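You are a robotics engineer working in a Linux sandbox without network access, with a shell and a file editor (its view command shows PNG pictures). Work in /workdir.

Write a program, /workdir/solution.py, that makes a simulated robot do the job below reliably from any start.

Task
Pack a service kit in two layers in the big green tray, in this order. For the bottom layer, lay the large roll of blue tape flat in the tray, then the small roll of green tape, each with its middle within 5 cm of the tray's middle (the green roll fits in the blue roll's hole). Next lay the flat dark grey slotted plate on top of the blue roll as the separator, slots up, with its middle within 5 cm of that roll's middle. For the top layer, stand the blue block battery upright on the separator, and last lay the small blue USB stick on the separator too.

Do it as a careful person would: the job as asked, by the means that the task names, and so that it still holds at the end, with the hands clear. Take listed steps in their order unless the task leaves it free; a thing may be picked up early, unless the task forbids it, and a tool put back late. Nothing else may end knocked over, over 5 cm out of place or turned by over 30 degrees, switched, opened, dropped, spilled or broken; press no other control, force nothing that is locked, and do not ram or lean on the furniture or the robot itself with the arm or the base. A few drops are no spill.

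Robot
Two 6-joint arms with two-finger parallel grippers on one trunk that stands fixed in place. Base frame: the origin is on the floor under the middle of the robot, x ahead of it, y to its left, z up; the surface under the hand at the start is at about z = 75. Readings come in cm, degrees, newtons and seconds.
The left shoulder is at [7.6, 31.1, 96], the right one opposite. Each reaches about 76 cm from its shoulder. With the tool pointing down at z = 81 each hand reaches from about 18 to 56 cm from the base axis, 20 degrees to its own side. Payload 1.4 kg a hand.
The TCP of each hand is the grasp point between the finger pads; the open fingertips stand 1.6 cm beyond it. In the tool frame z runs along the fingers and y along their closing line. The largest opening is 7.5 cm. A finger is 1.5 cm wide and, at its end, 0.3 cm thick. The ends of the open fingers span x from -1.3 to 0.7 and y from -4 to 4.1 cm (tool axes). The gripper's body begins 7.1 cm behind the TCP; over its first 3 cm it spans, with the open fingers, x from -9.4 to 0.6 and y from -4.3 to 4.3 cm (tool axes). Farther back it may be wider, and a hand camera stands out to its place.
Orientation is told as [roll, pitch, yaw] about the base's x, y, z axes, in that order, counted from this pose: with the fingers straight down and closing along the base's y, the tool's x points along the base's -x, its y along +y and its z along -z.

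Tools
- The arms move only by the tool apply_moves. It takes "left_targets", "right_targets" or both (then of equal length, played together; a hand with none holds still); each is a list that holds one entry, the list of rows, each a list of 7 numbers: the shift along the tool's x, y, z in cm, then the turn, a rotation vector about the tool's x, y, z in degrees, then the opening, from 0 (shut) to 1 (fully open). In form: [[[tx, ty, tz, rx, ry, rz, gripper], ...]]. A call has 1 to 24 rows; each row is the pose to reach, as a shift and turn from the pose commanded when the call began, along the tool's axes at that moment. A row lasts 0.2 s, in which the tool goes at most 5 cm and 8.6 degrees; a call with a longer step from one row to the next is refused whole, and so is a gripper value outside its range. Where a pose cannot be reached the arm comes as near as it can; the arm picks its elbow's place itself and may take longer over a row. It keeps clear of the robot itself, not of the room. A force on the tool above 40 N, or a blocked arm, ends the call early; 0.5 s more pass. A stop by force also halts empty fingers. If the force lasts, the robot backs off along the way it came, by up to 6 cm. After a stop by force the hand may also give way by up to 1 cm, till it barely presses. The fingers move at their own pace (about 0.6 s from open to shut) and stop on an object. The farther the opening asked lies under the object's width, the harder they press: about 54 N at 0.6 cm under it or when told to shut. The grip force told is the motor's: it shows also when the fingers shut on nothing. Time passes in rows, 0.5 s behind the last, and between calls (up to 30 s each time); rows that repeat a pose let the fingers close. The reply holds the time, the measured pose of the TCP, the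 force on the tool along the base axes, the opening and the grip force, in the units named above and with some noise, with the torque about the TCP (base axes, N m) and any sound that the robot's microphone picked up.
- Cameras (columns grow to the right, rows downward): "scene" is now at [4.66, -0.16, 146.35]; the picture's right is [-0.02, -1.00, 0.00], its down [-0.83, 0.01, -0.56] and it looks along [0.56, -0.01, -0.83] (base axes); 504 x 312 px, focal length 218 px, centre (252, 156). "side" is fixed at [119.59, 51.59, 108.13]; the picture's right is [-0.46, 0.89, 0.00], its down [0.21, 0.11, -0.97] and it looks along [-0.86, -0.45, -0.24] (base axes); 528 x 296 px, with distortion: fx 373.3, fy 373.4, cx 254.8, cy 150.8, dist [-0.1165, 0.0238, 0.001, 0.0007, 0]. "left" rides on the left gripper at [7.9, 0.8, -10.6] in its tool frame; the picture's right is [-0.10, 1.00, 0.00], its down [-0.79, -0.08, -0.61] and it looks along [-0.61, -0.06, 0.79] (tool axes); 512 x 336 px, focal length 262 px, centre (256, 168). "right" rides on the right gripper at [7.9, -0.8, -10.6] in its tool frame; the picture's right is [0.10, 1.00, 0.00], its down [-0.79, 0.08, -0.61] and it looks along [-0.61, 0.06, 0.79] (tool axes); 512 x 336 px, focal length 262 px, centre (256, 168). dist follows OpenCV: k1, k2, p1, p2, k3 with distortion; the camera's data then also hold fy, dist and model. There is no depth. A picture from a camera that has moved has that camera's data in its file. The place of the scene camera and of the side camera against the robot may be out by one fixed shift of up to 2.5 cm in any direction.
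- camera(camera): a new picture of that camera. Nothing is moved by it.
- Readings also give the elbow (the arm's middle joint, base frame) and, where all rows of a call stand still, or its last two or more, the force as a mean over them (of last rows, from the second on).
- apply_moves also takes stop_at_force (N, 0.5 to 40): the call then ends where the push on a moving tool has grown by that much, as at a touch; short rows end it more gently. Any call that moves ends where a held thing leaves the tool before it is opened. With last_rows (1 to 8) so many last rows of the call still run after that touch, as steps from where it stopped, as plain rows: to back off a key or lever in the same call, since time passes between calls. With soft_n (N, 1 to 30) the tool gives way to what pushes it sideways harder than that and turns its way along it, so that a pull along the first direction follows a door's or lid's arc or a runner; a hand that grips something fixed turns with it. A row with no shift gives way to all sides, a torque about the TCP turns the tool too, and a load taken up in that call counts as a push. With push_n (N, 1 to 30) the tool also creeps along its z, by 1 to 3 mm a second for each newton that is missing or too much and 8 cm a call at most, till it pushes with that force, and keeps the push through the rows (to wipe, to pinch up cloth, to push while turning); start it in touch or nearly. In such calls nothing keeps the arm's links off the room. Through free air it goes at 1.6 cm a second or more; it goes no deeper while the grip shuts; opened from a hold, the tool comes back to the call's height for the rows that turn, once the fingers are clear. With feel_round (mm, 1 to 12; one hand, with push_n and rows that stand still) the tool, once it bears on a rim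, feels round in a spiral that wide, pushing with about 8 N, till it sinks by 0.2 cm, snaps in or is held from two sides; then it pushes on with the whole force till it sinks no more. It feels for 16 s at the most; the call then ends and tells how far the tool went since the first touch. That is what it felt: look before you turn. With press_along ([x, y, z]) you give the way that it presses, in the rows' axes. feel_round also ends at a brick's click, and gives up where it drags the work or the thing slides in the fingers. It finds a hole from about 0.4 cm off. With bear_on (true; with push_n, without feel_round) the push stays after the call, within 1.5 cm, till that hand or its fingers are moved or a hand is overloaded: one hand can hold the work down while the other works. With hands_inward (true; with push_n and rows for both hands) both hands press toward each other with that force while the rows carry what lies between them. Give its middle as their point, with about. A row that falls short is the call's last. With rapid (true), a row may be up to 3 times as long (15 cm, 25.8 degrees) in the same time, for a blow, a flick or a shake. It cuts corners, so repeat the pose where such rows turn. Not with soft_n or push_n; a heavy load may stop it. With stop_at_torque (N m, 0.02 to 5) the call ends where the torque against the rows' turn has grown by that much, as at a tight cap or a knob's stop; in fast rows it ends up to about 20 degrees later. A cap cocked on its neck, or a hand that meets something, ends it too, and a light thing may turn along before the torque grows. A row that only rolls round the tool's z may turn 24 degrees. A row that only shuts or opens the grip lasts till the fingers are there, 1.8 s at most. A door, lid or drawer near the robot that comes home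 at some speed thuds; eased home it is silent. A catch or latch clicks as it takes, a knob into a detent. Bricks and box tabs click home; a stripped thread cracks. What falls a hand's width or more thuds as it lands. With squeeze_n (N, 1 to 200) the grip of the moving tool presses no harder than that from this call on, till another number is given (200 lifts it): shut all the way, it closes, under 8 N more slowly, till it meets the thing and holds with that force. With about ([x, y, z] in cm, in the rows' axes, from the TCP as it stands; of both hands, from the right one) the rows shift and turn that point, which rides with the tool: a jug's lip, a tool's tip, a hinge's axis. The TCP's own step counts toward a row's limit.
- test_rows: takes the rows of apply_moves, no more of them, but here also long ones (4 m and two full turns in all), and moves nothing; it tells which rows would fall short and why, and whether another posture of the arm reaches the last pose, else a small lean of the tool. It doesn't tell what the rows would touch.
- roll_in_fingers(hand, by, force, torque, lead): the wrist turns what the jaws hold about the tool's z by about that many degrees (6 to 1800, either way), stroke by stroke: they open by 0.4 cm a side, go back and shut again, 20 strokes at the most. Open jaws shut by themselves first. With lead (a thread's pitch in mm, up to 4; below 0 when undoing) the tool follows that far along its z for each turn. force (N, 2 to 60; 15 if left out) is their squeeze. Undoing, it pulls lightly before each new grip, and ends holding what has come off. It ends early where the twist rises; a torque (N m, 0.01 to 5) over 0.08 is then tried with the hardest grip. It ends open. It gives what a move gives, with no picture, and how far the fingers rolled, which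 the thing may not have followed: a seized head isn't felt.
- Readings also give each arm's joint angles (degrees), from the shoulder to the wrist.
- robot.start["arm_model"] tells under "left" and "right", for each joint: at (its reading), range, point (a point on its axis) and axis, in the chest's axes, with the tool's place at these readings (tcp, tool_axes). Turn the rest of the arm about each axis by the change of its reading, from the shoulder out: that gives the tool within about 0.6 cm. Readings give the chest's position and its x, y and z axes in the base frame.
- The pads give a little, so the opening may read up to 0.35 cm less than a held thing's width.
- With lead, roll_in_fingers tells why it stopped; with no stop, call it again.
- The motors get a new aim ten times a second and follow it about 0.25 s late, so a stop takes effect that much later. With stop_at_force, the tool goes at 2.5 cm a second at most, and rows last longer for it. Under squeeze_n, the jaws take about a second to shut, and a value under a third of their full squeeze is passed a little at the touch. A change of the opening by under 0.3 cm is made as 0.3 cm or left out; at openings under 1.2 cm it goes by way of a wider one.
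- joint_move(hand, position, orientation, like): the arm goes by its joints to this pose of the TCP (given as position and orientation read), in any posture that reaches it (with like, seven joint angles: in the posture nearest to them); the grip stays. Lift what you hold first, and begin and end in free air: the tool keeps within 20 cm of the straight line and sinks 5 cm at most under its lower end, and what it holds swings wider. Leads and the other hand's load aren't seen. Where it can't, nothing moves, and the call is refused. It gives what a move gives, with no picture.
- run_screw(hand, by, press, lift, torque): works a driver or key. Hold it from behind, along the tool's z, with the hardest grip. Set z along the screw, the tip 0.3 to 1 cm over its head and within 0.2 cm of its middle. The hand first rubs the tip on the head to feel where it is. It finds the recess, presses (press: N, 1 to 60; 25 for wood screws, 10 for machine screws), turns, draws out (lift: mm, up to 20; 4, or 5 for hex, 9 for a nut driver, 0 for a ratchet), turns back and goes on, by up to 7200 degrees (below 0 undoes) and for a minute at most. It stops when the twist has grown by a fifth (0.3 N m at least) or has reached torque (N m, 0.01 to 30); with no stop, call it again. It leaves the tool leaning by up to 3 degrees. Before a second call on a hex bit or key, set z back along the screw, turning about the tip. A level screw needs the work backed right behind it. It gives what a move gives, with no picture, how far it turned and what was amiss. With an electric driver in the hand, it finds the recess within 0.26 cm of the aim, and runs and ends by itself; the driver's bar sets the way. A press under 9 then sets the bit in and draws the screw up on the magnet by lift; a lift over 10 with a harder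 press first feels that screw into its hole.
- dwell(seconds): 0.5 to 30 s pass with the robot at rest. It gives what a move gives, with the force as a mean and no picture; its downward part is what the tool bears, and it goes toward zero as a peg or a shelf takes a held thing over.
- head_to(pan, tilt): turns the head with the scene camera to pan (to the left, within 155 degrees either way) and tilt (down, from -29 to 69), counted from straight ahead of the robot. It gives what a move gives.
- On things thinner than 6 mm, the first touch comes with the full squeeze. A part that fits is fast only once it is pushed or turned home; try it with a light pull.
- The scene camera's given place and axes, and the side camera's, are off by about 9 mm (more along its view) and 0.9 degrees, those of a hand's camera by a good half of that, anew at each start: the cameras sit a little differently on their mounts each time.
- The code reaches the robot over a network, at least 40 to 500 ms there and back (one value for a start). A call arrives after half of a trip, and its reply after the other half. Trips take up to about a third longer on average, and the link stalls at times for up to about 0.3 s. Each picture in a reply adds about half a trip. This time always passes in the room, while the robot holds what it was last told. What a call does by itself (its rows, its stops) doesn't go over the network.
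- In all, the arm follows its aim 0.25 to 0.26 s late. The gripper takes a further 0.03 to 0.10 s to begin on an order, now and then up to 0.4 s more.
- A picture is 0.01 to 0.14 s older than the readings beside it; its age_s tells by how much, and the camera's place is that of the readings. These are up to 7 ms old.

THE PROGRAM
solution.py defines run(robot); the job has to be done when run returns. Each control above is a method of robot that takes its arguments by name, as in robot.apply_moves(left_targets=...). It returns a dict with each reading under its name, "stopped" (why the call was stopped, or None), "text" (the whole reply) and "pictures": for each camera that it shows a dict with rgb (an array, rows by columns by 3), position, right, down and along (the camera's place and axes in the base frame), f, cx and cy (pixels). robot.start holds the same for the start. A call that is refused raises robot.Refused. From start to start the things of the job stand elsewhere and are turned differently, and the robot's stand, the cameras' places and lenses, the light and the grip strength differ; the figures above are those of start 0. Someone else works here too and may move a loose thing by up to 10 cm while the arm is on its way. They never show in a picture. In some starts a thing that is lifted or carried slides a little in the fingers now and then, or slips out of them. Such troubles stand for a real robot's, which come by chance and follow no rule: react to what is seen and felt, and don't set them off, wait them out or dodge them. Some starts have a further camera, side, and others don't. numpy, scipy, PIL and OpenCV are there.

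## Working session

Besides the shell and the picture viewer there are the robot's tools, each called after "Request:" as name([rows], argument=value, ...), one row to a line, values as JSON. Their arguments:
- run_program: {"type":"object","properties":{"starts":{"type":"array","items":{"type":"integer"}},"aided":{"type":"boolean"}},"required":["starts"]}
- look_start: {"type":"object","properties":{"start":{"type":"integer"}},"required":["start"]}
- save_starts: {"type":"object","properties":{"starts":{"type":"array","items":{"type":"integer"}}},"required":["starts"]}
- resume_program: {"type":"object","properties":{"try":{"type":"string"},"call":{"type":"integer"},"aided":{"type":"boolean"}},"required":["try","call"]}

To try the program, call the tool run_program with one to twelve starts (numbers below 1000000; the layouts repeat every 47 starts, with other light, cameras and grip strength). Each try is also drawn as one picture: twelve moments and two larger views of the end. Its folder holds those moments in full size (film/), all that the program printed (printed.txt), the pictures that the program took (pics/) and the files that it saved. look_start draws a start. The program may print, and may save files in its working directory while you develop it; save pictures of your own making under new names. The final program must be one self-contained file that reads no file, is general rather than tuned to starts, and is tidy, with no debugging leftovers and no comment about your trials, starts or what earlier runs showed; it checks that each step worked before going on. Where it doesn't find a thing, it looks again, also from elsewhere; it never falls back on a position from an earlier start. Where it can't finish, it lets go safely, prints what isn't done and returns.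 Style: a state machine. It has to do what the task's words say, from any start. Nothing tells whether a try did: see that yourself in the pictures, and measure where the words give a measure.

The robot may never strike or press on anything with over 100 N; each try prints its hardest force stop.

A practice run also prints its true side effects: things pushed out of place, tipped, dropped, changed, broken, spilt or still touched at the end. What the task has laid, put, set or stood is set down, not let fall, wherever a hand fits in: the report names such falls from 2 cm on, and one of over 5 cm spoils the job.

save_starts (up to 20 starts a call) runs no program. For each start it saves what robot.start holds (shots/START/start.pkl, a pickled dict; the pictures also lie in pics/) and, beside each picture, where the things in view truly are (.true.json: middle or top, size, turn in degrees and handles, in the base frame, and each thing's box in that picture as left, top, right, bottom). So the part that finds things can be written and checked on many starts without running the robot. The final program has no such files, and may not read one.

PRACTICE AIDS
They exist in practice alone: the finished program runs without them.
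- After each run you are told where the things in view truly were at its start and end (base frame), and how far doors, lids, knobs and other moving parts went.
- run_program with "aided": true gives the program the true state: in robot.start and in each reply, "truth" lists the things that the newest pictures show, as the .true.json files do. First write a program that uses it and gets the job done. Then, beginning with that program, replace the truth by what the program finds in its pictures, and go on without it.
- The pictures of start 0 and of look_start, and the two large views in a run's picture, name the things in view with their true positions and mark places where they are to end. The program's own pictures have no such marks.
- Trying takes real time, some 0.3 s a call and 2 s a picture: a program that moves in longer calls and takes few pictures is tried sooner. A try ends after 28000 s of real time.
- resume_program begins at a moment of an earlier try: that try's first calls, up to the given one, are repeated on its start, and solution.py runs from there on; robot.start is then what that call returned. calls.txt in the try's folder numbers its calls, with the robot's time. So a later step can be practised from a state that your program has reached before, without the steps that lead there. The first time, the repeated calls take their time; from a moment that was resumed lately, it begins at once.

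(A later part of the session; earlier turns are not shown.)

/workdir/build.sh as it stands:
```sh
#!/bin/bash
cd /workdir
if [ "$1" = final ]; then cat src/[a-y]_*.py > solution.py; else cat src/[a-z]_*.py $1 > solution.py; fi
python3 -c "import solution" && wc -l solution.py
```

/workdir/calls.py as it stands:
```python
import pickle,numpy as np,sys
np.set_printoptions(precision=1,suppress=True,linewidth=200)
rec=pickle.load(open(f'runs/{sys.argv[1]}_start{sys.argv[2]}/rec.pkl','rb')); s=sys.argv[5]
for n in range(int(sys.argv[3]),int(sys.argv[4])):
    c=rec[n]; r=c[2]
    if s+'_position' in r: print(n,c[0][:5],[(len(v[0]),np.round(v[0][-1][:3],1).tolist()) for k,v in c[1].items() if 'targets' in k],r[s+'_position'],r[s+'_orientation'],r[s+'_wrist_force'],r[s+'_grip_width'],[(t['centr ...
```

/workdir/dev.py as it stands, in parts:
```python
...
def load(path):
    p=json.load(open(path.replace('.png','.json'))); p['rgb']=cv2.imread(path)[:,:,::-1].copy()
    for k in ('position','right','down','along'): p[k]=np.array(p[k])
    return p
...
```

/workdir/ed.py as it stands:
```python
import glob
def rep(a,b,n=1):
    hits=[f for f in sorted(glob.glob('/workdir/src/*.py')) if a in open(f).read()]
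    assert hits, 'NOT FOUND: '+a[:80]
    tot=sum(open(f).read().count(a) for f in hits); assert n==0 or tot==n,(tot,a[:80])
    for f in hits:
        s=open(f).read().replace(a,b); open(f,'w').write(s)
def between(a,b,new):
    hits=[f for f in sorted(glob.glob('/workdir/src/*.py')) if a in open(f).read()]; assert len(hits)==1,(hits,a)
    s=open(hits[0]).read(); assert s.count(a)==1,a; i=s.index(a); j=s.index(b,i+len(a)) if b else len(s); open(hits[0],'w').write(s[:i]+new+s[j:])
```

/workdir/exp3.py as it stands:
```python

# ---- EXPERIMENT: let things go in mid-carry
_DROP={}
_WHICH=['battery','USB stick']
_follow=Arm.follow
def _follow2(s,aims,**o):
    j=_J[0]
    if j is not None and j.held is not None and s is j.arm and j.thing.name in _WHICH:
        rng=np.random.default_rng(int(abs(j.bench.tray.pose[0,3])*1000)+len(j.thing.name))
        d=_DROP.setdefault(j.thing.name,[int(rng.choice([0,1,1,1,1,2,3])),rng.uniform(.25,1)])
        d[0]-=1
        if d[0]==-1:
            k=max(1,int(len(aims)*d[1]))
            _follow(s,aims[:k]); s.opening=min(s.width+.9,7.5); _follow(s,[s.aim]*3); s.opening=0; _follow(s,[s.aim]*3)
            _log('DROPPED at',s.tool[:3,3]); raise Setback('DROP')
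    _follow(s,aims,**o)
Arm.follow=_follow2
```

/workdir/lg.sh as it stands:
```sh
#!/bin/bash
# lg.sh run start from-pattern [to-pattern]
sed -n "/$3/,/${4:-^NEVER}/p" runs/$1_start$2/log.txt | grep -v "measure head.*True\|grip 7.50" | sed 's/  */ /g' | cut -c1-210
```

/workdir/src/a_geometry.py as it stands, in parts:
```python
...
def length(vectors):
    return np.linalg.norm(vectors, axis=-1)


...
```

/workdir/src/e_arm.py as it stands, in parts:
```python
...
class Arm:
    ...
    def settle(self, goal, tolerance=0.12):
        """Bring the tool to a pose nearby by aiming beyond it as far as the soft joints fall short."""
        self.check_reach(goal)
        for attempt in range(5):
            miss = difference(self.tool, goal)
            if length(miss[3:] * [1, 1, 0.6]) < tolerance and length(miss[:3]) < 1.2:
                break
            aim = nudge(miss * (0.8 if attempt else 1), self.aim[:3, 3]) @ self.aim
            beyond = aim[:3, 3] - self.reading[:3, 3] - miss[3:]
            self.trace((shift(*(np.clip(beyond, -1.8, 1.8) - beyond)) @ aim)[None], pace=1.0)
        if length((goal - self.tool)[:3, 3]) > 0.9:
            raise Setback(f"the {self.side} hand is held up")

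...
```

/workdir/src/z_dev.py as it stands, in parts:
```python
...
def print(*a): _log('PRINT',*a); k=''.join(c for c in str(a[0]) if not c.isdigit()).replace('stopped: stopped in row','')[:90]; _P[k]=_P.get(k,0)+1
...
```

```bash
cd /workdir && python3 calls.py 017 145 158 191 right 'block battery'; python3 - <<'E'
import pickle
rec=pickle.load(open('runs/017_start145/rec.pkl','rb'))
for n in range(159,180):
    if 'right_joint angles' in rec[n][2]: print(n,rec[n][2]['right_joint angles'],rec[n][2]['time'])
E
```

```text
158 apply [(4, [-0.0, 0.0, 0.0])] [63.83, -9.14, 79.65] [0.8, -37.5, 38.1] [4.5, 2.3, 1.5] 2.55 [([63.7, -10.0, 77.4], -49.0, 1)]
159 apply [(10, [-6.0, 0.5, -8.6])] [62.96, -9.41, 87.75] [1.4, -36.4, 37.9] [8.1, 3.4, -0.4] 2.55 [([62.7, -10.3, 85.3], -49.0, 0)]
160 apply [(12, [-2.4, 23.9, 2.1])] [50.45, 10.98, 87.96] [1.8, -35.9, 52.2] [-6.1, -5.5, -2.8] 2.55 [([50.9, 9.5, 85.3], -34.0, 1)]
161 apply [(4, [1.7, -0.1, 2.2])] [50.43, 11.0, 85.19] [1.9, -35.6, 52.2] [7.8, 6.3, -0.8] 2.55 [([50.9, 9.5, 82.5], -34.0, 2)]
162 dwell [] [50.43, 11.0, 85.19] [1.9, -35.6, 52.2] [7.1, 5.8, -0.4] 2.55 [([50.9, 9.5, 82.5], -34.0, 2)]
164 apply [(3, [-0.8, 0.6, 0.6])] [50.67, 12.11, 85.44] [1.4, -38.0, 53.1] [10.1, 8.3, 0.0] 2.55 [([51.2, 10.6, 82.7], -34.0, 1)]
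165 apply [(2, [0.1, 0.1, 0.0])] [50.65, 12.1, 85.22] [1.4, -38.0, 53.1] [6.1, 5.0, -1.0] 2.55 [([51.2, 10.6, 82.5], -34.0, 1)]
166 apply [(2, [-0.0, 0.1, -0.1])] [50.59, 12.0, 85.22] [1.6, -38.0, 53.1] [12.5, 10.7, 0.4] 2.55 [([51.1, 10.6, 82.5], -33.0, 1)]
167 apply [(2, [-0.1, 0.1, -0.0])] [50.6, 12.22, 85.76] [1.5, -38.4, 53.3] [-2.7, -2.5, -2.0] 2.55 [([51.2, 10.7, 83.1], -33.0, 1)]
168 apply [(2, [0.3, 0.0, 0.2])] [50.68, 12.32, 86.34] [1.7, -38.6, 53.3] [-5.8, -4.8, -1.2] 2.55 [([51.3, 10.9, 83.7], -33.0, 1)]
169 dwell [] [50.68, 12.32, 86.34] [1.7, -38.6, 53.3] [-5.0, -4.2, -0.9] 2.55 [([51.3, 10.9, 83.7], -33.0, 1)]
170 apply [(4, [-2.2, -0.2, -2.9])] [50.66, 12.16, 90.15] [1.5, -38.9, 53.3] [-7.1, -6.0, -1.3] 2.55 [([51.2, 10.8, 87.5], -33.0, 2)]
171 apply [(2, [0.3, 0.0, -0.2])] [50.42, 11.97, 90.02] [1.7, -38.0, 53.2] [0.5, -0.7, -1.4] 2.55 [([50.9, 10.6, 87.3], -33.0, 1)]
172 apply [(4, [1.6, -0.1, 2.3])] [50.39, 11.87, 86.33] [2.0, -36.8, 53.0] [4.4, 3.8, 0.0] 2.55 [([50.8, 10.5, 83.7], -33.0, 0)]
173 dwell [] [50.38, 11.87, 86.33] [2.0, -36.8, 53.0] [4.8, 4.2, 0.2] 2.55 [([50.8, 10.5, 83.7], -33.0, 0)]
175 apply [(3, [0.5, -0.1, 1.0])] [50.45, 11.98, 84.95] [1.9, -37.3, 53.0] [5.0, 4.2, -0.8] 2.55 [([50.9, 10.5, 82.3], -33.0, 0)]
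176 apply [(2, [-0.2, -0.0, -0.2])] [50.51, 12.06, 85.0] [1.6, -37.6, 53.2] [6.0, 4.5, -1.1] 2.55 [([51.0, 10.6, 82.3], -33.0, 0)]
177 apply [(2, [-0.1, -0.0, -0.2])] [50.47, 11.95, 85.05] [1.7, -37.4, 53.1] [-4.1, -3.1, -2.8] 2.55 [([51.0, 10.5, 82.4], -33.0, 0)]
178 apply [(2, [-0.2, 0.0, -0.1])] [50.59, 12.07, 85.47] [1.6, -37.8, 53.1] [-1.5, -2.5, -2.8] 2.55 [([51.1, 10.6, 82.8], -33.0, 1)]
179 apply [(2, [0.1, 0.0, 0.1])] [50.58, 12.09, 85.47] [1.6, -37.8, 53.2] [-1.3, -1.2, -0.5] 2.55 [([51.1, 10.6, 82.8], -33.0, 1)]
180 dwell [] [50.58, 12.09, 85.49] [1.6, -37.8, 53.2] [-1.1, -1.2, -1.5] 2.55 [([51.1, 10.7, 82.8], -33.0, 1)]
182 apply [(3, [0.6, 0.1, 0.6])] [50.68, 12.2, 85.39] [1.5, -38.2, 53.2] [3.1, 3.4, 0.8] 2.55 [([51.2, 10.7, 82.7], -33.0, 1)]
183 apply [(2, [0.5, 0.1, 0.3])] [50.44, 11.98, 84.98] [1.7, -37.4, 53.2] [-6.0, -4.5, -1.1] 2.55 [([51.0, 10.5, 82.4], -33.0, 0)]
184 apply [(2, [0.1, 0.0, 0.2])] [50.46, 12.08, 84.99] [1.6, -37.5, 53.3] [-4.8, -3.9, -0.9] 2.55 [([51.0, 10.6, 82.4], -33.0, 0)]
185 apply [(2, [0.1, -0.0, 0.2])] [50.47, 12.12, 84.98] [1.6, -37.6, 53.3] [-2.4, -2.7, 0.5] 2.55 [([51.0, 10.6, 82.4], -33.0, 0)]
186 apply [(2, [0.2, -0.0, 0.2])] [50.59, 12.19, 85.0] [1.5, -37.9, 53.3] [0.1, -0.3, 1.2] 2.55 [([51.1, 10.7, 82.4], -33.0, 1)]
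187 apply [(1, [0.2, 0.0, 0.1])] [50.44, 12.07, 84.34] [1.7, -37.5, 53.3] [1.0, 1.5, 0.9] 2.55 [([51.0, 10.6, 81.7], -33.0, 0)]
188 apply [(1, [0.1, -0.0, 0.2])] [50.45, 12.08, 84.23] [1.6, -37.6, 53.3] [-6.6, -8.3, -0.6] 2.55 [([51.0, 10.6, 81.7], -33.0, 0)]
189 apply [(1, [0.1, -0.0, 0.2])] [50.52, 12.15, 84.23] [1.5, -37.9, 53.3] [1.9, 2.0, 1.1] 2.55 [([51.1, 10.7, 81.6], -33.0, 1)]
190 apply [(4, [0.0, 0.0, 0.0])] [50.51, 12.1, 84.19] [1.6, -37.8, 53.3] [-4.6, -4.9, 1.0] 4.14 [([51.1, 10.7, 81.3], -33.0, 0)]
159 [17.4, 62.5, 0.0, 37.5, 45.9, 76.7, -16.8] 227.7
160 [41.1, 60.7, 0.0, 40.4, 43.8, 81.7, -9.1] 230.7
161 [41.1, 61.3, 0.0, 45.4, 38.5, 81.8, -9.1] 232.0
162 [41.1, 61.3, 0.0, 45.5, 38.5, 81.8, -9.1] 233.4
164 [41.7, 61.2, 0.0, 46.1, 35.5, 81.6, -9.1] 236.0
165 [41.7, 61.3, 0.0, 46.5, 35.0, 81.6, -9.1] 237.0
166 [41.6, 61.0, 0.0, 47.1, 34.8, 81.4, -9.1] 238.1
167 [41.7, 60.9, 0.0, 46.3, 35.3, 81.3, -9.1] 239.1
168 [41.7, 61.0, 0.0, 44.8, 36.5, 81.1, -9.2] 240.1
169 [41.7, 61.0, 0.0, 44.8, 36.5, 81.1, -9.2] 241.4
170 [41.6, 60.4, 0.0, 37.4, 44.1, 81.2, -9.2] 242.8
171 [41.7, 60.7, 0.0, 36.7, 45.4, 81.3, -9.2] 243.7
172 [41.6, 61.6, 0.0, 42.7, 39.6, 81.3, -9.2] 245.1
173 [41.6, 61.6, 0.0, 42.8, 39.6, 81.3, -9.2] 246.4
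175 [41.7, 61.5, 0.0, 46.4, 35.6, 81.3, -9.1] 249.0
176 [41.7, 61.5, 0.0, 46.4, 35.3, 81.5, -9.1] 249.9
177 [41.7, 61.3, 0.0, 46.6, 35.5, 81.4, -9.1] 250.9
178 [41.7, 61.2, 0.0, 46.0, 35.8, 81.5, -9.1] 251.9
179 [41.7, 61.2, 0.0, 45.9, 35.8, 81.5, -9.1] 252.8
```

```bash
cd /workdir && python3 - <<'E'
from ed import *
rep("if length((goal - self.tool)[:3, 3]) > 0.9:","if length((goal - self.tool)[:3, 3] * [1, 1, 0.7]) > 0.9:")
E
./build.sh
```

```text
1691 solution.py
```

Request:
run_program(starts=[70,117,352,399], aided=true)

```text
start 70: the program ran to its end; ended at 393 s after 251 calls; force stops 0; side effects: none; picture: runs/018_start70/film.png
truly, at the start (base frame, cm): masking tape middle [56.6, 38.5, 76.2], turned 90.0 degrees; pass crate top [47.0, 10.0, 75.4], turned -90.0 degrees; insulating tape middle [41.7, 49.9, 75.9], turned -111.0 degrees; memory tray middle [43.8, -27.5, 75.5], turned 94.0 degrees; block battery middle [54.6, -16.6, 77.4], turned -146.0 degrees; usb stick middle [68.1, -6.8, 75.4], turned 150.0 degrees; pass tray middle [47.0, 10.0, 78.5], turned -90.0 degrees
truly, at the end (base frame, cm): masking tape middle [43.1, 10.0, 76.6], turned 46.0 degrees; pass crate top [44.2, 11.8, 75.4], turned -91.0 degrees; insulating tape middle [43.2, 10.4, 76.3], turned -172.0 degrees; memory tray middle [43.1, 10.1, 78.4], turned 31.0 degrees; block battery middle [43.5, 12.6, 81.3], turned -149.0 degrees; usb stick middle [45.6, 4.8, 79.4], turned -143.0 degrees; pass tray middle [44.2, 11.8, 78.5], turned -91.0 degrees

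start 117: the program ran to its end; ended at 634 s after 345 calls; force stops 0; side effects: none; picture: runs/018_start117/film.png
truly, at the start (base frame, cm): masking tape middle [56.6, 38.5, 76.2], turned 90.0 degrees; pass crate top [47.0, 10.0, 75.4], turned -90.0 degrees; insulating tape middle [41.7, 49.9, 75.9], turned -111.0 degrees; memory tray middle [43.8, -27.5, 75.5], turned 94.0 degrees; block battery middle [54.6, -16.6, 77.4], turned -146.0 degrees; usb stick middle [68.1, -6.8, 75.4], turned 150.0 degrees; pass tray middle [47.0, 10.0, 78.5], turned -90.0 degrees
truly, at the end (base frame, cm): masking tape middle [42.9, 9.9, 76.6], turned 61.0 degrees; pass crate top [44.4, 11.5, 75.4], turned -91.0 degrees; insulating tape middle [42.8, 10.3, 76.3], turned -167.0 degrees; memory tray middle [43.2, 9.4, 78.4], turned -152.0 degrees; block battery middle [43.6, 11.8, 81.3], turned -152.0 degrees; usb stick middle [47.4, 5.8, 79.4], turned -152.0 degrees; pass tray middle [44.4, 11.5, 78.5], turned -91.0 degrees
1x green roll, grasp: it is no longer where it was | 2x slotted plate, carry: stopped in row  (right hand): the held thing left the tool; the comm | 1x USB stick, verify: it is not seen to lie as it should

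start 352: the program ran to its end; ended at 596 s after 322 calls; force stops 0; side effects: none; picture: runs/018_start352/film.png
truly, at the start (base frame, cm): masking tape middle [56.6, 38.5, 76.2], turned 90.0 degrees; pass crate top [47.0, 10.0, 75.4], turned -90.0 degrees; insulating tape middle [41.7, 49.9, 75.9], turned -111.0 degrees; memory tray middle [43.8, -27.5, 75.5], turned 94.0 degrees; block battery middle [54.6, -16.6, 77.4], turned -146.0 degrees; usb stick middle [68.1, -6.8, 75.4], turned 150.0 degrees; pass tray middle [47.0, 10.0, 78.5], turned -90.0 degrees
truly, at the end (base frame, cm): masking tape middle [43.3, 8.7, 76.6], turned 27.0 degrees; pass crate top [44.8, 11.0, 75.4], turned -92.0 degrees; insulating tape middle [42.9, 8.7, 76.3], turned -168.0 degrees; memory tray middle [43.4, 8.2, 78.4], turned 30.0 degrees; block battery middle [44.0, 10.6, 81.3], turned -150.0 degrees; usb stick middle [39.6, 9.8, 79.4], turned -105.0 degrees; pass tray middle [44.8, 11.0, 78.5], turned -92.0 degrees
truly, parts that move: parts scale tare button slides from 0 (shut) to 2 (open) mm: -0 at the start, -0 to -0 on the way, -0 at the end
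1x blue roll, grasp: it is no longer where it was | 1x green roll, carry: stopped in row  (left hand): the held thing left the tool; the commande

start 399: the program ran to its end; ended at 364 s after 248 calls; force stops 0; side effects: none; picture: runs/018_start399/film.png
truly, at the start (base frame, cm): masking tape middle [56.6, 38.5, 76.2], turned 90.0 degrees; pass crate top [47.0, 10.0, 75.4], turned -90.0 degrees; insulating tape middle [41.7, 49.9, 75.9], turned -111.0 degrees; memory tray middle [43.8, -27.5, 75.5], turned 94.0 degrees; block battery middle [54.6, -16.6, 77.4], turned -146.0 degrees; usb stick middle [68.1, -6.8, 75.4], turned 150.0 degrees; pass tray middle [47.0, 10.0, 78.5], turned -90.0 degrees
truly, at the end (base frame, cm): masking tape middle [43.2, 9.0, 76.6], turned 45.0 degrees; pass crate top [44.7, 11.1, 75.4], turned -92.0 degrees; insulating tape middle [43.2, 9.3, 76.3], turned -172.0 degrees; memory tray middle [43.9, 9.0, 78.4], turned -153.0 degrees; block battery middle [44.5, 11.3, 81.3], turned -153.0 degrees; usb stick middle [39.8, 10.4, 79.4], turned -108.0 degrees; pass tray middle [44.7, 11.1, 78.5], turned -92.0 degrees
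```

```bash
cd /workdir && ./lg.sh 018 352 "CARRY green" "VERIFY" | grep -v "INSPECT\|settle\|green tray\|RECOVER\|SURVEY" | head -40;  ./lg.sh 018 117 "GRASP slotted" "PLAN battery" | grep -v "INSPECT\|settle\|green tray\|RECOVER\|SURVEY" | head -50; ./lg.sh 018 117 "SET_DOWN USB" | head -30
```

```text
[61] CARRY green roll
[62] STOP stopped in row 7 (left hand): the held thing left the tool; the commanded pose is now the measured one [42.38, 47.06, 85.33] [25.96, -41.91, 99.92] 0.00 7.51
[62] PRINT green roll, carry: stopped in row 7 (left hand): the held thing left the tool; the commanded pose is now the measured one
[70] measure hand green roll True 1.00/1.0/1.00/0 [41.62 48.93 75.95] yaw 0 tilt 0 ERR [ 0.02 -0.07 0.05] yaw 108 truetilt 0
[70] PLAN green roll
[70] plan left cost 0.05 lean 15.00 w 1.40 open 3.00 skew 0.00 q [-30.31 38.89 101.33 27.6 90.08 -2.07] [26.3 48.28 82.88 36.68 89.22 -5.3 ] place [ 0. 0. -0.3]
[70] GRASP green roll
[74] confirm green roll True 1.00/0.9/0.92/0 [41.55 49.13 75.95] yaw -0 tilt 0 ERR [-0.05 0.13 0.05] yaw 108 truetilt 0
[77] grip 0.00 1.44
[77] CARRY green roll
[80] SET_DOWN green roll
[82] heldfit 0.77/0.6/0.69/0 d [-0.56 0.19 -0.01 0.01 0.15 0.01] [45.37 7.71 82.16] yaw -60 tilt 1 ERR [-0.13 -0.19 -0.04] yaw 109 truetilt 0
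[82] measure hand blue roll True 1.00/0.5/0.63/0 [45.33 7.45 76.65] yaw -60 tilt 0 ERR [-0.07 -0.25 0.05] yaw -89 truetilt 0
[85] heldfit 0.85/0.6/0.67/0 d [-0.04 0.22 -0.01 -0.02 0.03 0.03] [45.06 7.05 80.15] yaw -60 tilt 1 ERR [-0.14 -0.25 0.15] yaw 110 truetilt 0
[85] measure hand blue roll True 1.00/0.6/0.61/0 [45.42 7.42 76.65] yaw -60 tilt 0 ERR [ 0.02 -0.28 0.05] yaw -89 truetilt 0
[114] touch [-0.65 -1.45 -0.12 0.06 -0.04 -0.07]
[115] grip 2.15 2.15
[116] VERIFY green roll
[103] GRASP slotted plate
[107] confirm slotted plate True 0.99/0.7/0.72/0 [ 43.72 -27.41 75.5 ] yaw -86 tilt 0 ERR [-0.08 0.09 0. ] yaw -180 truetilt 0
[113] touch [-0.02 0.38 -0.18 -0.07 -0.04 -0.02]
[114] grip 0.00 4.79
[114] CARRY slotted plate
[115] STOP stopped in row 10 (right hand): the held thing left the tool; the commanded pose is now the measured one [26.37, 41.42, 100.23] [43.5, -27.11, 85.8] 7.51 0.00
[115] PRINT slotted plate, carry: stopped in row 10 (right hand): the held thing left the tool; the commanded pose is now the measured one
[122] measure hand slotted plate True 1.00/0.9/0.92/0 [ 43.05 -27.35 75.5 ] yaw -85 tilt 0 ERR [-0.05 0.05 -0. ] yaw -180 truetilt 0
[122] PLAN slotted plate
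[122] plan right cost 4.83 lean 20.00 w 4.80 open 6.70 skew 0.00 q [ 0.9 38.1 103.75 41.42 69.92 -93.68] [43.77 64.73 47.18 50.44 94.9 14.81] place [ 0. -0. 1.75]
[122] GRASP slotted plate
[126] confirm slotted plate True 0.94/0.7/0.68/0 [ 43.03 -27.4 75.5 ] yaw -85 tilt 0 ERR [-0.07 -0. 0. ] yaw -180 truetilt 0
[132] touch [ 0.35 0.62 -0.14 -0.14 0.07 -0.01]
[133] grip 0.00 4.79
[133] CARRY slotted plate
[134] STOP stopped in row 7 (right hand): the held thing left the tool; the commanded pose is now the measured one [26.38, 41.42, 100.22] [42.75, -27.75, 83.83] 7.51 0.00
[134] PRINT slotted plate, carry: stopped in row 7 (right hand): the held thing left the tool; the commanded pose is now the measured one
[143] measure hand slotted plate True 1.00/0.9/0.87/0 [ 42.62 -27.35 75.5 ] yaw -84 tilt 0 ERR [ 0.02 0.15 -0. ] yaw -179 truetilt 0
[143] PLAN slotted plate
[143] tug cost 5.03 [ 32.5 -21.27 76.98] [-0. -5.5 0. ] lean 0.00 [ 17.74 30.12 119.3 32.17 89.77 -0.42]
[143] TUG slotted plate
[147] confirm slotted plate True 0.99/0.7/0.73/0 [ 42.55 -27.21 75.5 ] yaw -84 tilt 0 ERR [-0.05 0.29 0. ] yaw -179 truetilt 0
[156] touch [-0.41 0.31 0.02 -0.12 -0.04 -0.36]
[164] measure hand slotted plate True 1.00/0.9/0.86/0 [ 43.39 -28.74 75.5 ] yaw -78 tilt 0 ERR [-0.01 0.06 -0. ] yaw -180 truetilt 0
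[164] PLAN slotted plate
[164] tug cost 4.84 [ 32.57 -23.93 76.98] [-0. -5.5 0. ] lean 0.00 [ 10.81 29.13 120.98 31.65 89.69 9.79]
[164] TUG slotted plate
[168] confirm slotted plate True 1.00/0.5/0.54/0 [ 43.31 -28.63 75.5 ] yaw -78 tilt 0 ERR [-0.09 0.17 -0. ] yaw -180 truetilt 0
[178] touch [-0.09 0.16 -0.03 0.14 0.01 -0.37]
[186] measure hand slotted plate True 1.00/0.9/0.84/0 [ 43.97 -30.78 75.5 ] yaw -71 tilt 0 ERR [-0.03 0.02 -0. ] yaw -180 truetilt 0
[186] PLAN slotted plate
[186] plan right cost 3.77 lean 20.00 w 4.80 open 6.70 skew 0.00 q [ 1.38 36.65 106.53 32.22 108.68 71.98] [43.7 64.62 47.41 50.35 94.7 14.85] place [ 0. -0. 1.75]
[186] GRASP slotted plate
[191] confirm slotted plate True 0.98/0.7/0.71/0 [ 43.91 -30.73 75.5 ] yaw -71 tilt 0 ERR [-0.09 0.07 0. ] yaw -180 truetilt 0
[199] touch [-0.16 -0.1 0.19 -0.05 0.01 -0.03]
[200] grip 0.00 4.79
[200] CARRY slotted plate
[203] SET_DOWN slotted plate
[205] heldfit 0.91/0.7/0.59/0 d [-0.21 0.27 -0.09 0.05 -0.01 -0.02] [45.5 7.85 81.54] yaw 29 tilt 0 ERR [-0.2 0.35 0.44] yaw -179 truetilt 1
[208] heldfit 0.95/0.7/0.58/0 d [-0.01 0.03 0. 0. 0. -0. ] [45.37 7.84 79.49] yaw 29 tilt 0 ERR [-0.23 0.44 0.39] yaw -179 truetilt 1
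[212] touch [ 0.84 -0.05 0.46 0.13 0.21 0.46]
[213] grip 6.39 6.39
[214] VERIFY slotted plate
[219] measure hand slotted plate True 0.98/0.9/0.91/4 [45.86 7.97 78.4 ] yaw 29 tilt 0 ERR [0.16 0.17 0. ] yaw 180 truetilt 0
[224] measure hand battery True 0.95/1.0/0.87/0 [ 54.54 -16.55 77.4 ] yaw 34 tilt 0 ERR [-0.06 0.05 0. ] yaw -180 truetilt 0
[224] PLAN battery
[317] SET_DOWN USB stick
[319] heldfit none
[319] measure hand slotted plate True 0.98/0.6/0.55/0 [43.4 9.55 78.4 ] yaw 28 tilt 0 ERR [0.2 0.15 0. ] yaw -180 truetilt 0
[320] settle [-0.01 -0.08 0.03]
[322] heldfit none
[322] measure hand slotted plate True 0.88/0.7/0.53/1 [43.65 9.78 78.4 ] yaw 28 tilt 0 ERR [0.45 0.38 0. ] yaw -180 truetilt 0
[324] settle [ 0.05 -0. 0.03]
[328] touch [ 0.14 -0.15 0.18 0.15 0.2 0.18]
[329] grip 3.27 3.28
[330] VERIFY USB stick
[335] measure hand slotted plate True 1.00/0.8/0.75/0 [43.46 9.51 78.4 ] yaw 28 tilt 0 ERR [0.26 0.11 0. ] yaw -180 truetilt 0
[335] measure hand battery True 0.97/1.0/1.00/0 [43.83 11.94 81.3 ] yaw 28 tilt 0 ERR [0.23 0.14 0. ] yaw -180 truetilt 0
[335] measure hand USB stick True 1.00/1.0/0.96/0 [47.67 5.99 79.35] yaw -152 tilt 0 ERR [ 0.27 0.19 -0.05] yaw 0 truetilt 0
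[335] PRINT USB stick, verify: it is not seen to lie as it should
[335] RECOVER USB stick
[335] SURVEY USB stick
[338] INSPECT USB stick
[342] measure hand USB stick True 1.00/1.0/0.88/0 [48.09 6.03 79.35] yaw -153 tilt 0 ERR [ 0.69 0.23 -0.05] yaw -1 truetilt 0
[342] SURVEY USB stick
[345] FINISH USB stick
[345] cal [-0. -0.03 -0.15 -3.2 0.6 1.32 -0.25]
[345] cal [-0.01 0.1 -0.13 -1.37 1.19 -0.91 -0.09]
[345] final green tray [44.23 11.29 78.5 ] yaw 88 tilt 0 ERR [-0.17 -0.21 0. ] yaw 179 truetilt 0
[345] final blue roll [42.82 9.53 76.65] yaw -32 tilt 0 ERR [-0.08 -0.37 0.05] yaw -93 truetilt 0
[345] final green roll [42.66 9.92 76.35] yaw -47 tilt 0 ERR [-0.14 -0.38 0.05] yaw 120 truetilt 0
[345] final slotted plate [43.46 9.51 78.4 ] yaw 28 tilt 0 ERR [0.26 0.11 0. ] yaw -180 truetilt 0
[345] final battery [43.83 11.94 81.3 ] yaw 28 tilt 0 ERR [0.23 0.14 0. ] yaw -180 truetilt 0
[345] final USB stick [48.09 6.03 79.35] yaw -153 tilt 0 ERR [ 0.69 0.23 -0.05] yaw -1 truetilt 0
[345] cpu 75.23
```

```bash
cd /workdir && cp -r src old/src_018 && sed "s/_WHICH=.*/_WHICH=['blue roll','green roll','slotted plate']/; s/\[0,1,1,1,1,2,3\]/[0,1,1,1,1,1,2]/" exp3.py > exp4.py && ./build.sh exp4.py
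```

```text
1708 solution.py
```

Request:
run_program(starts=[101,102,103,104,105,106,107,108,109,110], aided=true)

```text
start 101: the program ran to its end; ended at 603 s after 343 calls; force stops 0; side effects: none; picture: runs/019_start101/film.png
truly, at the start (base frame, cm): masking tape middle [52.0, 32.2, 76.2], turned -136.0 degrees; pass crate top [45.8, 0.6, 75.4], turned 179.0 degrees; insulating tape middle [33.2, 24.4, 75.9], turned -38.0 degrees; memory tray middle [38.4, -36.7, 75.5], turned 135.0 degrees; block battery middle [56.4, -23.0, 77.4], turned -100.0 degrees; usb stick middle [59.9, -22.6, 75.4], turned -88.0 degrees; pass tray middle [45.8, 0.6, 78.5], turned 179.0 degrees; bench brush middle [60.0, -43.0, 76.7], turned -90.0 degrees
truly, at the end (base frame, cm): masking tape middle [46.0, 0.2, 76.6], turned 176.0 degrees; pass crate top [45.8, 0.7, 75.4], turned 179.0 degrees; insulating tape middle [45.5, 0.1, 76.3], turned 29.0 degrees; memory tray middle [45.3, -0.5, 78.4], turned -137.0 degrees; block battery middle [46.4, 2.9, 81.3], turned -48.0 degrees; usb stick middle [43.7, 2.3, 79.4], turned -64.0 degrees; bench brush middle [60.0, -43.0, 76.7], turned -90.0 degrees; lot book middle [60.5, -57.0, 75.3], turned -90.0 degrees
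1x blue roll, carry: DROP | 1x green roll, carry: DROP | 1x slotted plate, carry: DROP | 5x slotted plate, tug: the right arm does not follow its aim | 1x slotted plate, verify: it is not seen to lie as it should

start 102: the program ran to its end; ended at 349 s after 147 calls; force stops 0; side effects: insulating tape was dropped, not set down; insulating tape was let fall 8 cm into its place; picture: runs/019_start102/film.png
truly, at the start (base frame, cm): masking tape middle [59.1, 33.4, 76.2], turned -179.0 degrees; pass crate top [57.2, 7.2, 75.4], turned -1.0 degrees; insulating tape middle [36.4, 29.7, 75.9], turned 51.0 degrees; memory tray middle [48.3, -27.8, 75.5], turned -108.0 degrees; block battery middle [51.4, -13.2, 77.4], turned -94.0 degrees; usb stick middle [65.2, -22.3, 75.4], turned -95.0 degrees; bench brush middle [65.0, -33.0, 76.7], turned -90.0 degrees; pass tray middle [57.2, 7.2, 78.5], turned -1.0 degrees
truly, at the end (base frame, cm): masking tape middle [55.4, 5.8, 76.6], turned 134.0 degrees; pass crate top [57.2, 7.2, 75.4], turned -1.0 degrees; insulating tape middle [55.6, 6.1, 76.3], turned 25.0 degrees; memory tray middle [48.3, -27.8, 75.5], turned -108.0 degrees; block battery middle [51.4, -13.2, 77.4], turned -94.0 degrees; usb stick middle [65.2, -22.3, 75.4], turned -95.0 degrees
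1x blue roll, carry: DROP | 1x green roll, carry: DROP | 14x green roll, plan: there is no way to get at it | 1x Not done: the green roll is not packed. | 1x Not done: the slotted plate is not packed. | 1x Not done: the battery is not packed. | 1x Not done: the USB stick is not packed.

start 103: the program ran to its end; ended at 619 s after 376 calls; force stops 0; side effects: masking tape was dropped, not set down; masking tape was let fall 7 cm into its place; picture: runs/019_start103/film.png
truly, at the start (base frame, cm): masking tape middle [65.4, 29.5, 76.2], turned -84.0 degrees; pass crate top [44.0, -1.3, 75.4], turned 163.0 degrees; insulating tape middle [41.4, 29.7, 75.9], turned 135.0 degrees; memory tray middle [37.9, -40.1, 75.5], turned -159.0 degrees; block battery middle [52.5, -28.0, 77.4], turned 138.0 degrees; usb stick middle [70.5, -28.0, 75.4], turned -121.0 degrees; pass tray middle [44.0, -1.3, 78.5], turned 163.0 degrees; bench brush middle [60.0, -43.0, 76.7], turned -90.0 degrees
truly, at the end (base frame, cm): masking tape middle [44.3, -1.6, 76.6], turned -108.0 degrees; pass crate top [44.0, -1.3, 75.4], turned 163.0 degrees; insulating tape middle [43.9, -1.3, 76.3], turned -152.0 degrees; memory tray middle [44.6, -1.6, 78.4], turned -145.0 degrees; block battery middle [46.0, 1.7, 81.3], turned -144.0 degrees; usb stick middle [41.7, -3.1, 79.4], turned 170.0 degrees; bench brush middle [60.0, -43.0, 76.7], turned -90.0 degrees; lot book middle [60.5, -57.0, 75.3], turned -90.0 degrees
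truly, parts that move: parts scale tare button slides from 0 (shut) to 2 (open) mm: -0 at the start, -0 to -0 on the way, -0 at the end
1x blue roll, carry: DROP | 1x green roll, carry: DROP | 1x green roll, set_down: the blue roll is not where it was | 1x green roll, carry: the left arm does not reach there | 1x slotted plate, carry: DROP

start 104: the program ran to its end; ended at 519 s after 301 calls; force stops 0; side effects: insulating tape was dropped, not set down; insulating tape was let fall 6 cm into its place; picture: runs/019_start104/film.png
truly, at the start (base frame, cm): masking tape middle [53.0, 44.4, 76.2], turned 49.0 degrees; pass crate top [46.5, 1.9, 75.4], turned 169.0 degrees; insulating tape middle [39.6, 26.9, 75.9], turned -68.0 degrees; memory tray middle [46.2, -30.8, 75.5], turned -179.0 degrees; block battery middle [55.1, -25.6, 77.4], turned -64.0 degrees; usb stick middle [63.3, -25.5, 75.4], turned 119.0 degrees; pass tray middle [46.5, 1.9, 78.5], turned 169.0 degrees; bench brush middle [60.0, -38.0, 76.7], turned -90.0 degrees
truly, at the end (base frame, cm): masking tape middle [45.3, 0.9, 76.6], turned -4.0 degrees; pass crate top [46.5, 1.9, 75.4], turned 169.0 degrees; insulating tape middle [45.3, 1.3, 76.3], turned -103.0 degrees; memory tray middle [46.6, -0.1, 78.4], turned -128.0 degrees; block battery middle [47.0, 3.5, 81.3], turned -37.0 degrees; usb stick middle [48.6, -1.3, 79.4], turned 156.0 degrees; bench brush middle [60.0, -38.0, 76.7], turned -90.0 degrees; lot book middle [60.5, -52.0, 75.3], turned -90.0 degrees
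truly, parts that move: parts scale tare button slides from 0 (shut) to 2 (open) mm: -0 at the start, -0 to -0 on the way, -0 at the end
1x blue roll, grasp: it is no longer where it was | 1x blue roll, carry: DROP | 1x green roll, carry: DROP | 1x slotted plate, carry: DROP

start 105: the program ran to its end; ended at 482 s after 303 calls; force stops 0; side effects: masking tape was dropped, not set down; insulating tape was dropped, not set down; masking tape was let fall 6 cm into its place; insulating tape was let fall 9 cm into its place; picture: runs/019_start105/film.png
truly, at the start (base frame, cm): masking tape middle [55.1, 35.9, 76.2], turned 166.0 degrees; pass crate top [41.5, 5.8, 75.4], turned -96.0 degrees; insulating tape middle [39.7, 32.0, 75.9], turned -178.0 degrees; memory tray middle [31.9, -29.9, 75.5], turned 130.0 degrees; block battery middle [54.2, -20.0, 77.4], turned 164.0 degrees; usb stick middle [62.5, -19.0, 75.4], turned -152.0 degrees; pass tray middle [41.5, 5.8, 78.5], turned -96.0 degrees; bench brush middle [55.0, -38.0, 76.7], turned -90.0 degrees; flux cleaner wick pot middle [74.0, -25.0, 79.9], turned 180.0 degrees; lot book middle [55.5, -52.0, 75.3], turned -90.0 degrees
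truly, at the end (base frame, cm): masking tape middle [40.8, 6.1, 76.6], turned 117.0 degrees; pass crate top [41.5, 5.8, 75.4], turned -96.0 degrees; insulating tape middle [40.9, 6.7, 76.3], turned 118.0 degrees; memory tray middle [41.4, 5.6, 78.4], turned -133.0 degrees; block battery middle [42.3, 9.4, 81.3], turned 137.0 degrees; usb stick middle [39.0, 4.2, 79.4], turned 160.0 degrees; bench brush middle [55.0, -38.0, 76.7], turned -90.0 degrees; lot book middle [55.5, -52.0, 75.3], turned -90.0 degrees
truly, parts that move: parts scale tare button slides from 0 (shut) to 2 (open) mm: -0 at the start, -0 to -0 on the way, -0 at the end
1x blue roll, carry: DROP | 1x green roll, carry: DROP | 2x green roll, plan: there is no way to get at it | 1x slotted plate, carry: DROP

start 106: the program ran to its end; ended at 375 s after 162 calls; force stops 0; side effects: insulating tape was let fall 5 cm into its place; picture: runs/019_start106/film.png
truly, at the start (base frame, cm): masking tape middle [50.9, 41.3, 76.2], turned 109.0 degrees; pass crate top [44.9, 10.2, 75.4], turned 1.0 degrees; insulating tape middle [32.9, 42.5, 75.9], turned 84.0 degrees; memory tray middle [34.8, -21.3, 75.5], turned 97.0 degrees; block battery middle [46.2, -10.9, 77.4], turned -105.0 degrees; usb stick middle [56.7, -20.0, 75.4], turned -42.0 degrees; pass tray middle [44.9, 10.2, 78.5], turned 1.0 degrees
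truly, at the end (base frame, cm): masking tape middle [42.7, 8.2, 76.6], turned 30.0 degrees; pass crate top [44.9, 10.2, 75.4], turned 1.0 degrees; insulating tape middle [42.3, 8.2, 76.3], turned 23.0 degrees; memory tray middle [34.8, -21.3, 75.5], turned 97.0 degrees; block battery middle [46.2, -10.9, 77.4], turned -105.0 degrees; usb stick middle [56.7, -20.0, 75.4], turned -42.0 degrees; bench brush middle [55.0, -38.0, 76.7], turned -90.0 degrees; lot book middle [55.5, -52.0, 75.3], turned -90.0 degrees; pass tray middle [44.9, 10.2, 78.5], turned 1.0 degrees
truly, parts that move: parts scale tare button slides from 0 (shut) to 2 (open) mm: -0 at the start, -0 to -0 on the way, -0 at the end
1x blue roll, grasp: it is no longer where it was | 1x blue roll, carry: DROP | 1x green roll, carry: DROP | 14x green roll, plan: there is no way to get at it | 1x Not done: the green roll is not packed. | 1x Not done: the slotted plate is not packed. | 1x Not done: the battery is not packed. | 1x Not done: the USB stick is not packed.

start 107: the program ran to its end; ended at 469 s after 328 calls; force stops 0; side effects: none; picture: runs/019_start107/film.png
truly, at the start (base frame, cm): masking tape middle [54.0, 33.3, 76.2], turned 72.0 degrees; pass crate top [45.8, -1.1, 75.4], turned -94.0 degrees; insulating tape middle [32.7, 33.4, 75.9], turned 16.0 degrees; memory tray middle [29.9, -42.0, 75.5], turned 161.0 degrees; block battery middle [46.1, -27.7, 77.4], turned -49.0 degrees; usb stick middle [61.8, -32.2, 75.4], turned -49.0 degrees; pass tray middle [45.8, -1.1, 78.5], turned -94.0 degrees; bench brush middle [55.0, -43.0, 76.7], turned -90.0 degrees
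truly, at the end (base frame, cm): masking tape middle [46.6, -1.5, 76.6], turned 25.0 degrees; pass crate top [45.8, -1.1, 75.4], turned -94.0 degrees; insulating tape middle [46.7, -1.0, 76.3], turned -30.0 degrees; memory tray middle [46.7, -1.8, 78.4], turned -142.0 degrees; block battery middle [48.1, 1.6, 81.3], turned -52.0 degrees; usb stick middle [45.7, -3.9, 79.4], turned -31.0 degrees; bench brush middle [55.0, -43.0, 76.7], turned -90.0 degrees; lot book middle [55.5, -57.0, 75.3], turned -90.0 degrees
truly, parts that move: parts scale tare button slides from 0 (shut) to 2 (open) mm: -0 at the start, -0 to -0 on the way, -0 at the end
1x blue roll, carry: DROP | 1x green roll, grasp: it is no longer where it was | 1x green roll, carry: DROP | 1x green roll, set_down: it does not come to rest at the height of its place | 1x slotted plate, carry: DROP

start 108: the program ran to its end; ended at 427 s after 290 calls; force stops 0; side effects: none; picture: runs/019_start108/film.png
truly, at the start (base frame, cm): masking tape middle [63.4, 29.5, 76.2], turned 1.0 degrees; pass crate top [52.8, 1.7, 75.4], turned -164.0 degrees; insulating tape middle [35.2, 41.3, 75.9], turned 34.0 degrees; memory tray middle [36.3, -44.5, 75.5], turned 143.0 degrees; block battery middle [44.0, -23.9, 77.4], turned -45.0 degrees; usb stick middle [64.2, -31.9, 75.4], turned -168.0 degrees; pass tray middle [52.8, 1.7, 78.5], turned -164.0 degrees; bench brush middle [60.0, -43.0, 76.7], turned -90.0 degrees
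truly, at the end (base frame, cm): masking tape middle [50.8, 0.0, 76.6], turned -22.0 degrees; pass crate top [52.8, 1.7, 75.4], turned -164.0 degrees; insulating tape middle [50.7, 0.6, 76.3], turned -43.0 degrees; memory tray middle [51.0, -0.3, 78.4], turned -162.0 degrees; block battery middle [53.6, 2.6, 81.3], turned -72.0 degrees; usb stick middle [48.4, -1.8, 79.4], turned -95.0 degrees; bench brush middle [60.0, -43.0, 76.7], turned -90.0 degrees; lot book middle [60.5, -57.0, 75.3], turned -90.0 degrees
truly, parts that move: parts scale tare button slides from 0 (shut) to 2 (open) mm: -0 at the start, -0 to -0 on the way, -0 at the end
1x blue roll, carry: DROP | 1x green roll, carry: DROP | 1x slotted plate, carry: DROP

start 109: the program ran to its end; ended at 491 s after 293 calls; force stops 0; side effects: masking tape was dropped, not set down; masking tape was let fall 7 cm into its place; picture: runs/019_start109/film.png
truly, at the start (base frame, cm): masking tape middle [59.3, 47.9, 76.2], turned -118.0 degrees; pass crate top [42.9, 12.1, 75.4], turned 3.0 degrees; insulating tape middle [35.1, 41.3, 75.9], turned -49.0 degrees; memory tray middle [39.4, -38.6, 75.5], turned 174.0 degrees; block battery middle [65.8, -11.0, 77.4], turned 45.0 degrees; usb stick middle [61.2, -16.0, 75.4], turned 10.0 degrees; pass tray middle [42.9, 12.1, 78.5], turned 3.0 degrees
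truly, at the end (base frame, cm): masking tape middle [41.5, 9.9, 76.6], turned 178.0 degrees; pass crate top [42.9, 12.1, 75.4], turned 3.0 degrees; insulating tape middle [41.2, 9.6, 76.3], turned -107.0 degrees; memory tray middle [41.8, 9.4, 78.4], turned -115.0 degrees; block battery middle [41.2, 12.2, 81.3], turned 68.0 degrees; usb stick middle [44.7, 9.1, 79.4], turned 111.0 degrees; pass tray middle [42.9, 12.1, 78.5], turned 3.0 degrees; bench brush middle [60.0, -33.0, 76.7], turned -90.0 degrees; lot book middle [60.5, -47.0, 75.3], turned -90.0 degrees
truly, parts that move: parts scale tare button slides from 0 (shut) to 2 (open) mm: -0 at the start, -0 to -0 on the way, -0 at the end
1x blue roll, carry: DROP | 1x green roll, carry: DROP | 1x slotted plate, carry: DROP | 1x battery, verify: it is not seen to lie as it should

start 110: the program ran to its end; ended at 379 s after 159 calls; force stops 0; side effects: insulating tape was let fall 4 cm into its place; picture: runs/019_start110/film.png
truly, at the start (base frame, cm): masking tape middle [63.5, 31.4, 76.2], turned -71.0 degrees; pass crate top [43.5, 5.9, 75.4], turned -1.0 degrees; insulating tape middle [30.6, 37.5, 75.9], turned 9.0 degrees; memory tray middle [40.7, -36.7, 75.5], turned 136.0 degrees; block battery middle [51.3, -18.2, 77.4], turned -140.0 degrees; usb stick middle [66.2, -13.2, 75.4], turned -179.0 degrees; pass tray middle [43.5, 5.9, 78.5], turned -1.0 degrees; bench brush middle [60.0, -38.0, 76.7], turned -90.0 degrees
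truly, at the end (base frame, cm): masking tape middle [43.3, 3.5, 76.6], turned -154.0 degrees; pass crate top [43.5, 5.9, 75.4], turned -1.0 degrees; insulating tape middle [43.4, 3.7, 76.3], turned -51.0 degrees; memory tray middle [40.7, -36.7, 75.5], turned 136.0 degrees; block battery middle [51.3, -18.2, 77.4], turned -140.0 degrees; usb stick middle [66.2, -13.2, 75.4], turned -179.0 degrees; bench brush middle [60.0, -38.0, 76.7], turned -90.0 degrees; lot book middle [60.5, -52.0, 75.3], turned -90.0 degrees
truly, parts that move: parts scale tare button slides from 0 (shut) to 2 (open) mm: -0 at the start, -0 to -0 on the way, -0 at the end
1x blue roll, carry: DROP | 1x green roll, carry: DROP | 14x green roll, plan: there is no way to get at it | 1x Not done: the green roll is not packed. | 1x Not done: the slotted plate is not packed. | 1x Not done: the battery is not packed. | 1x Not done: the USB stick is not packed.
```

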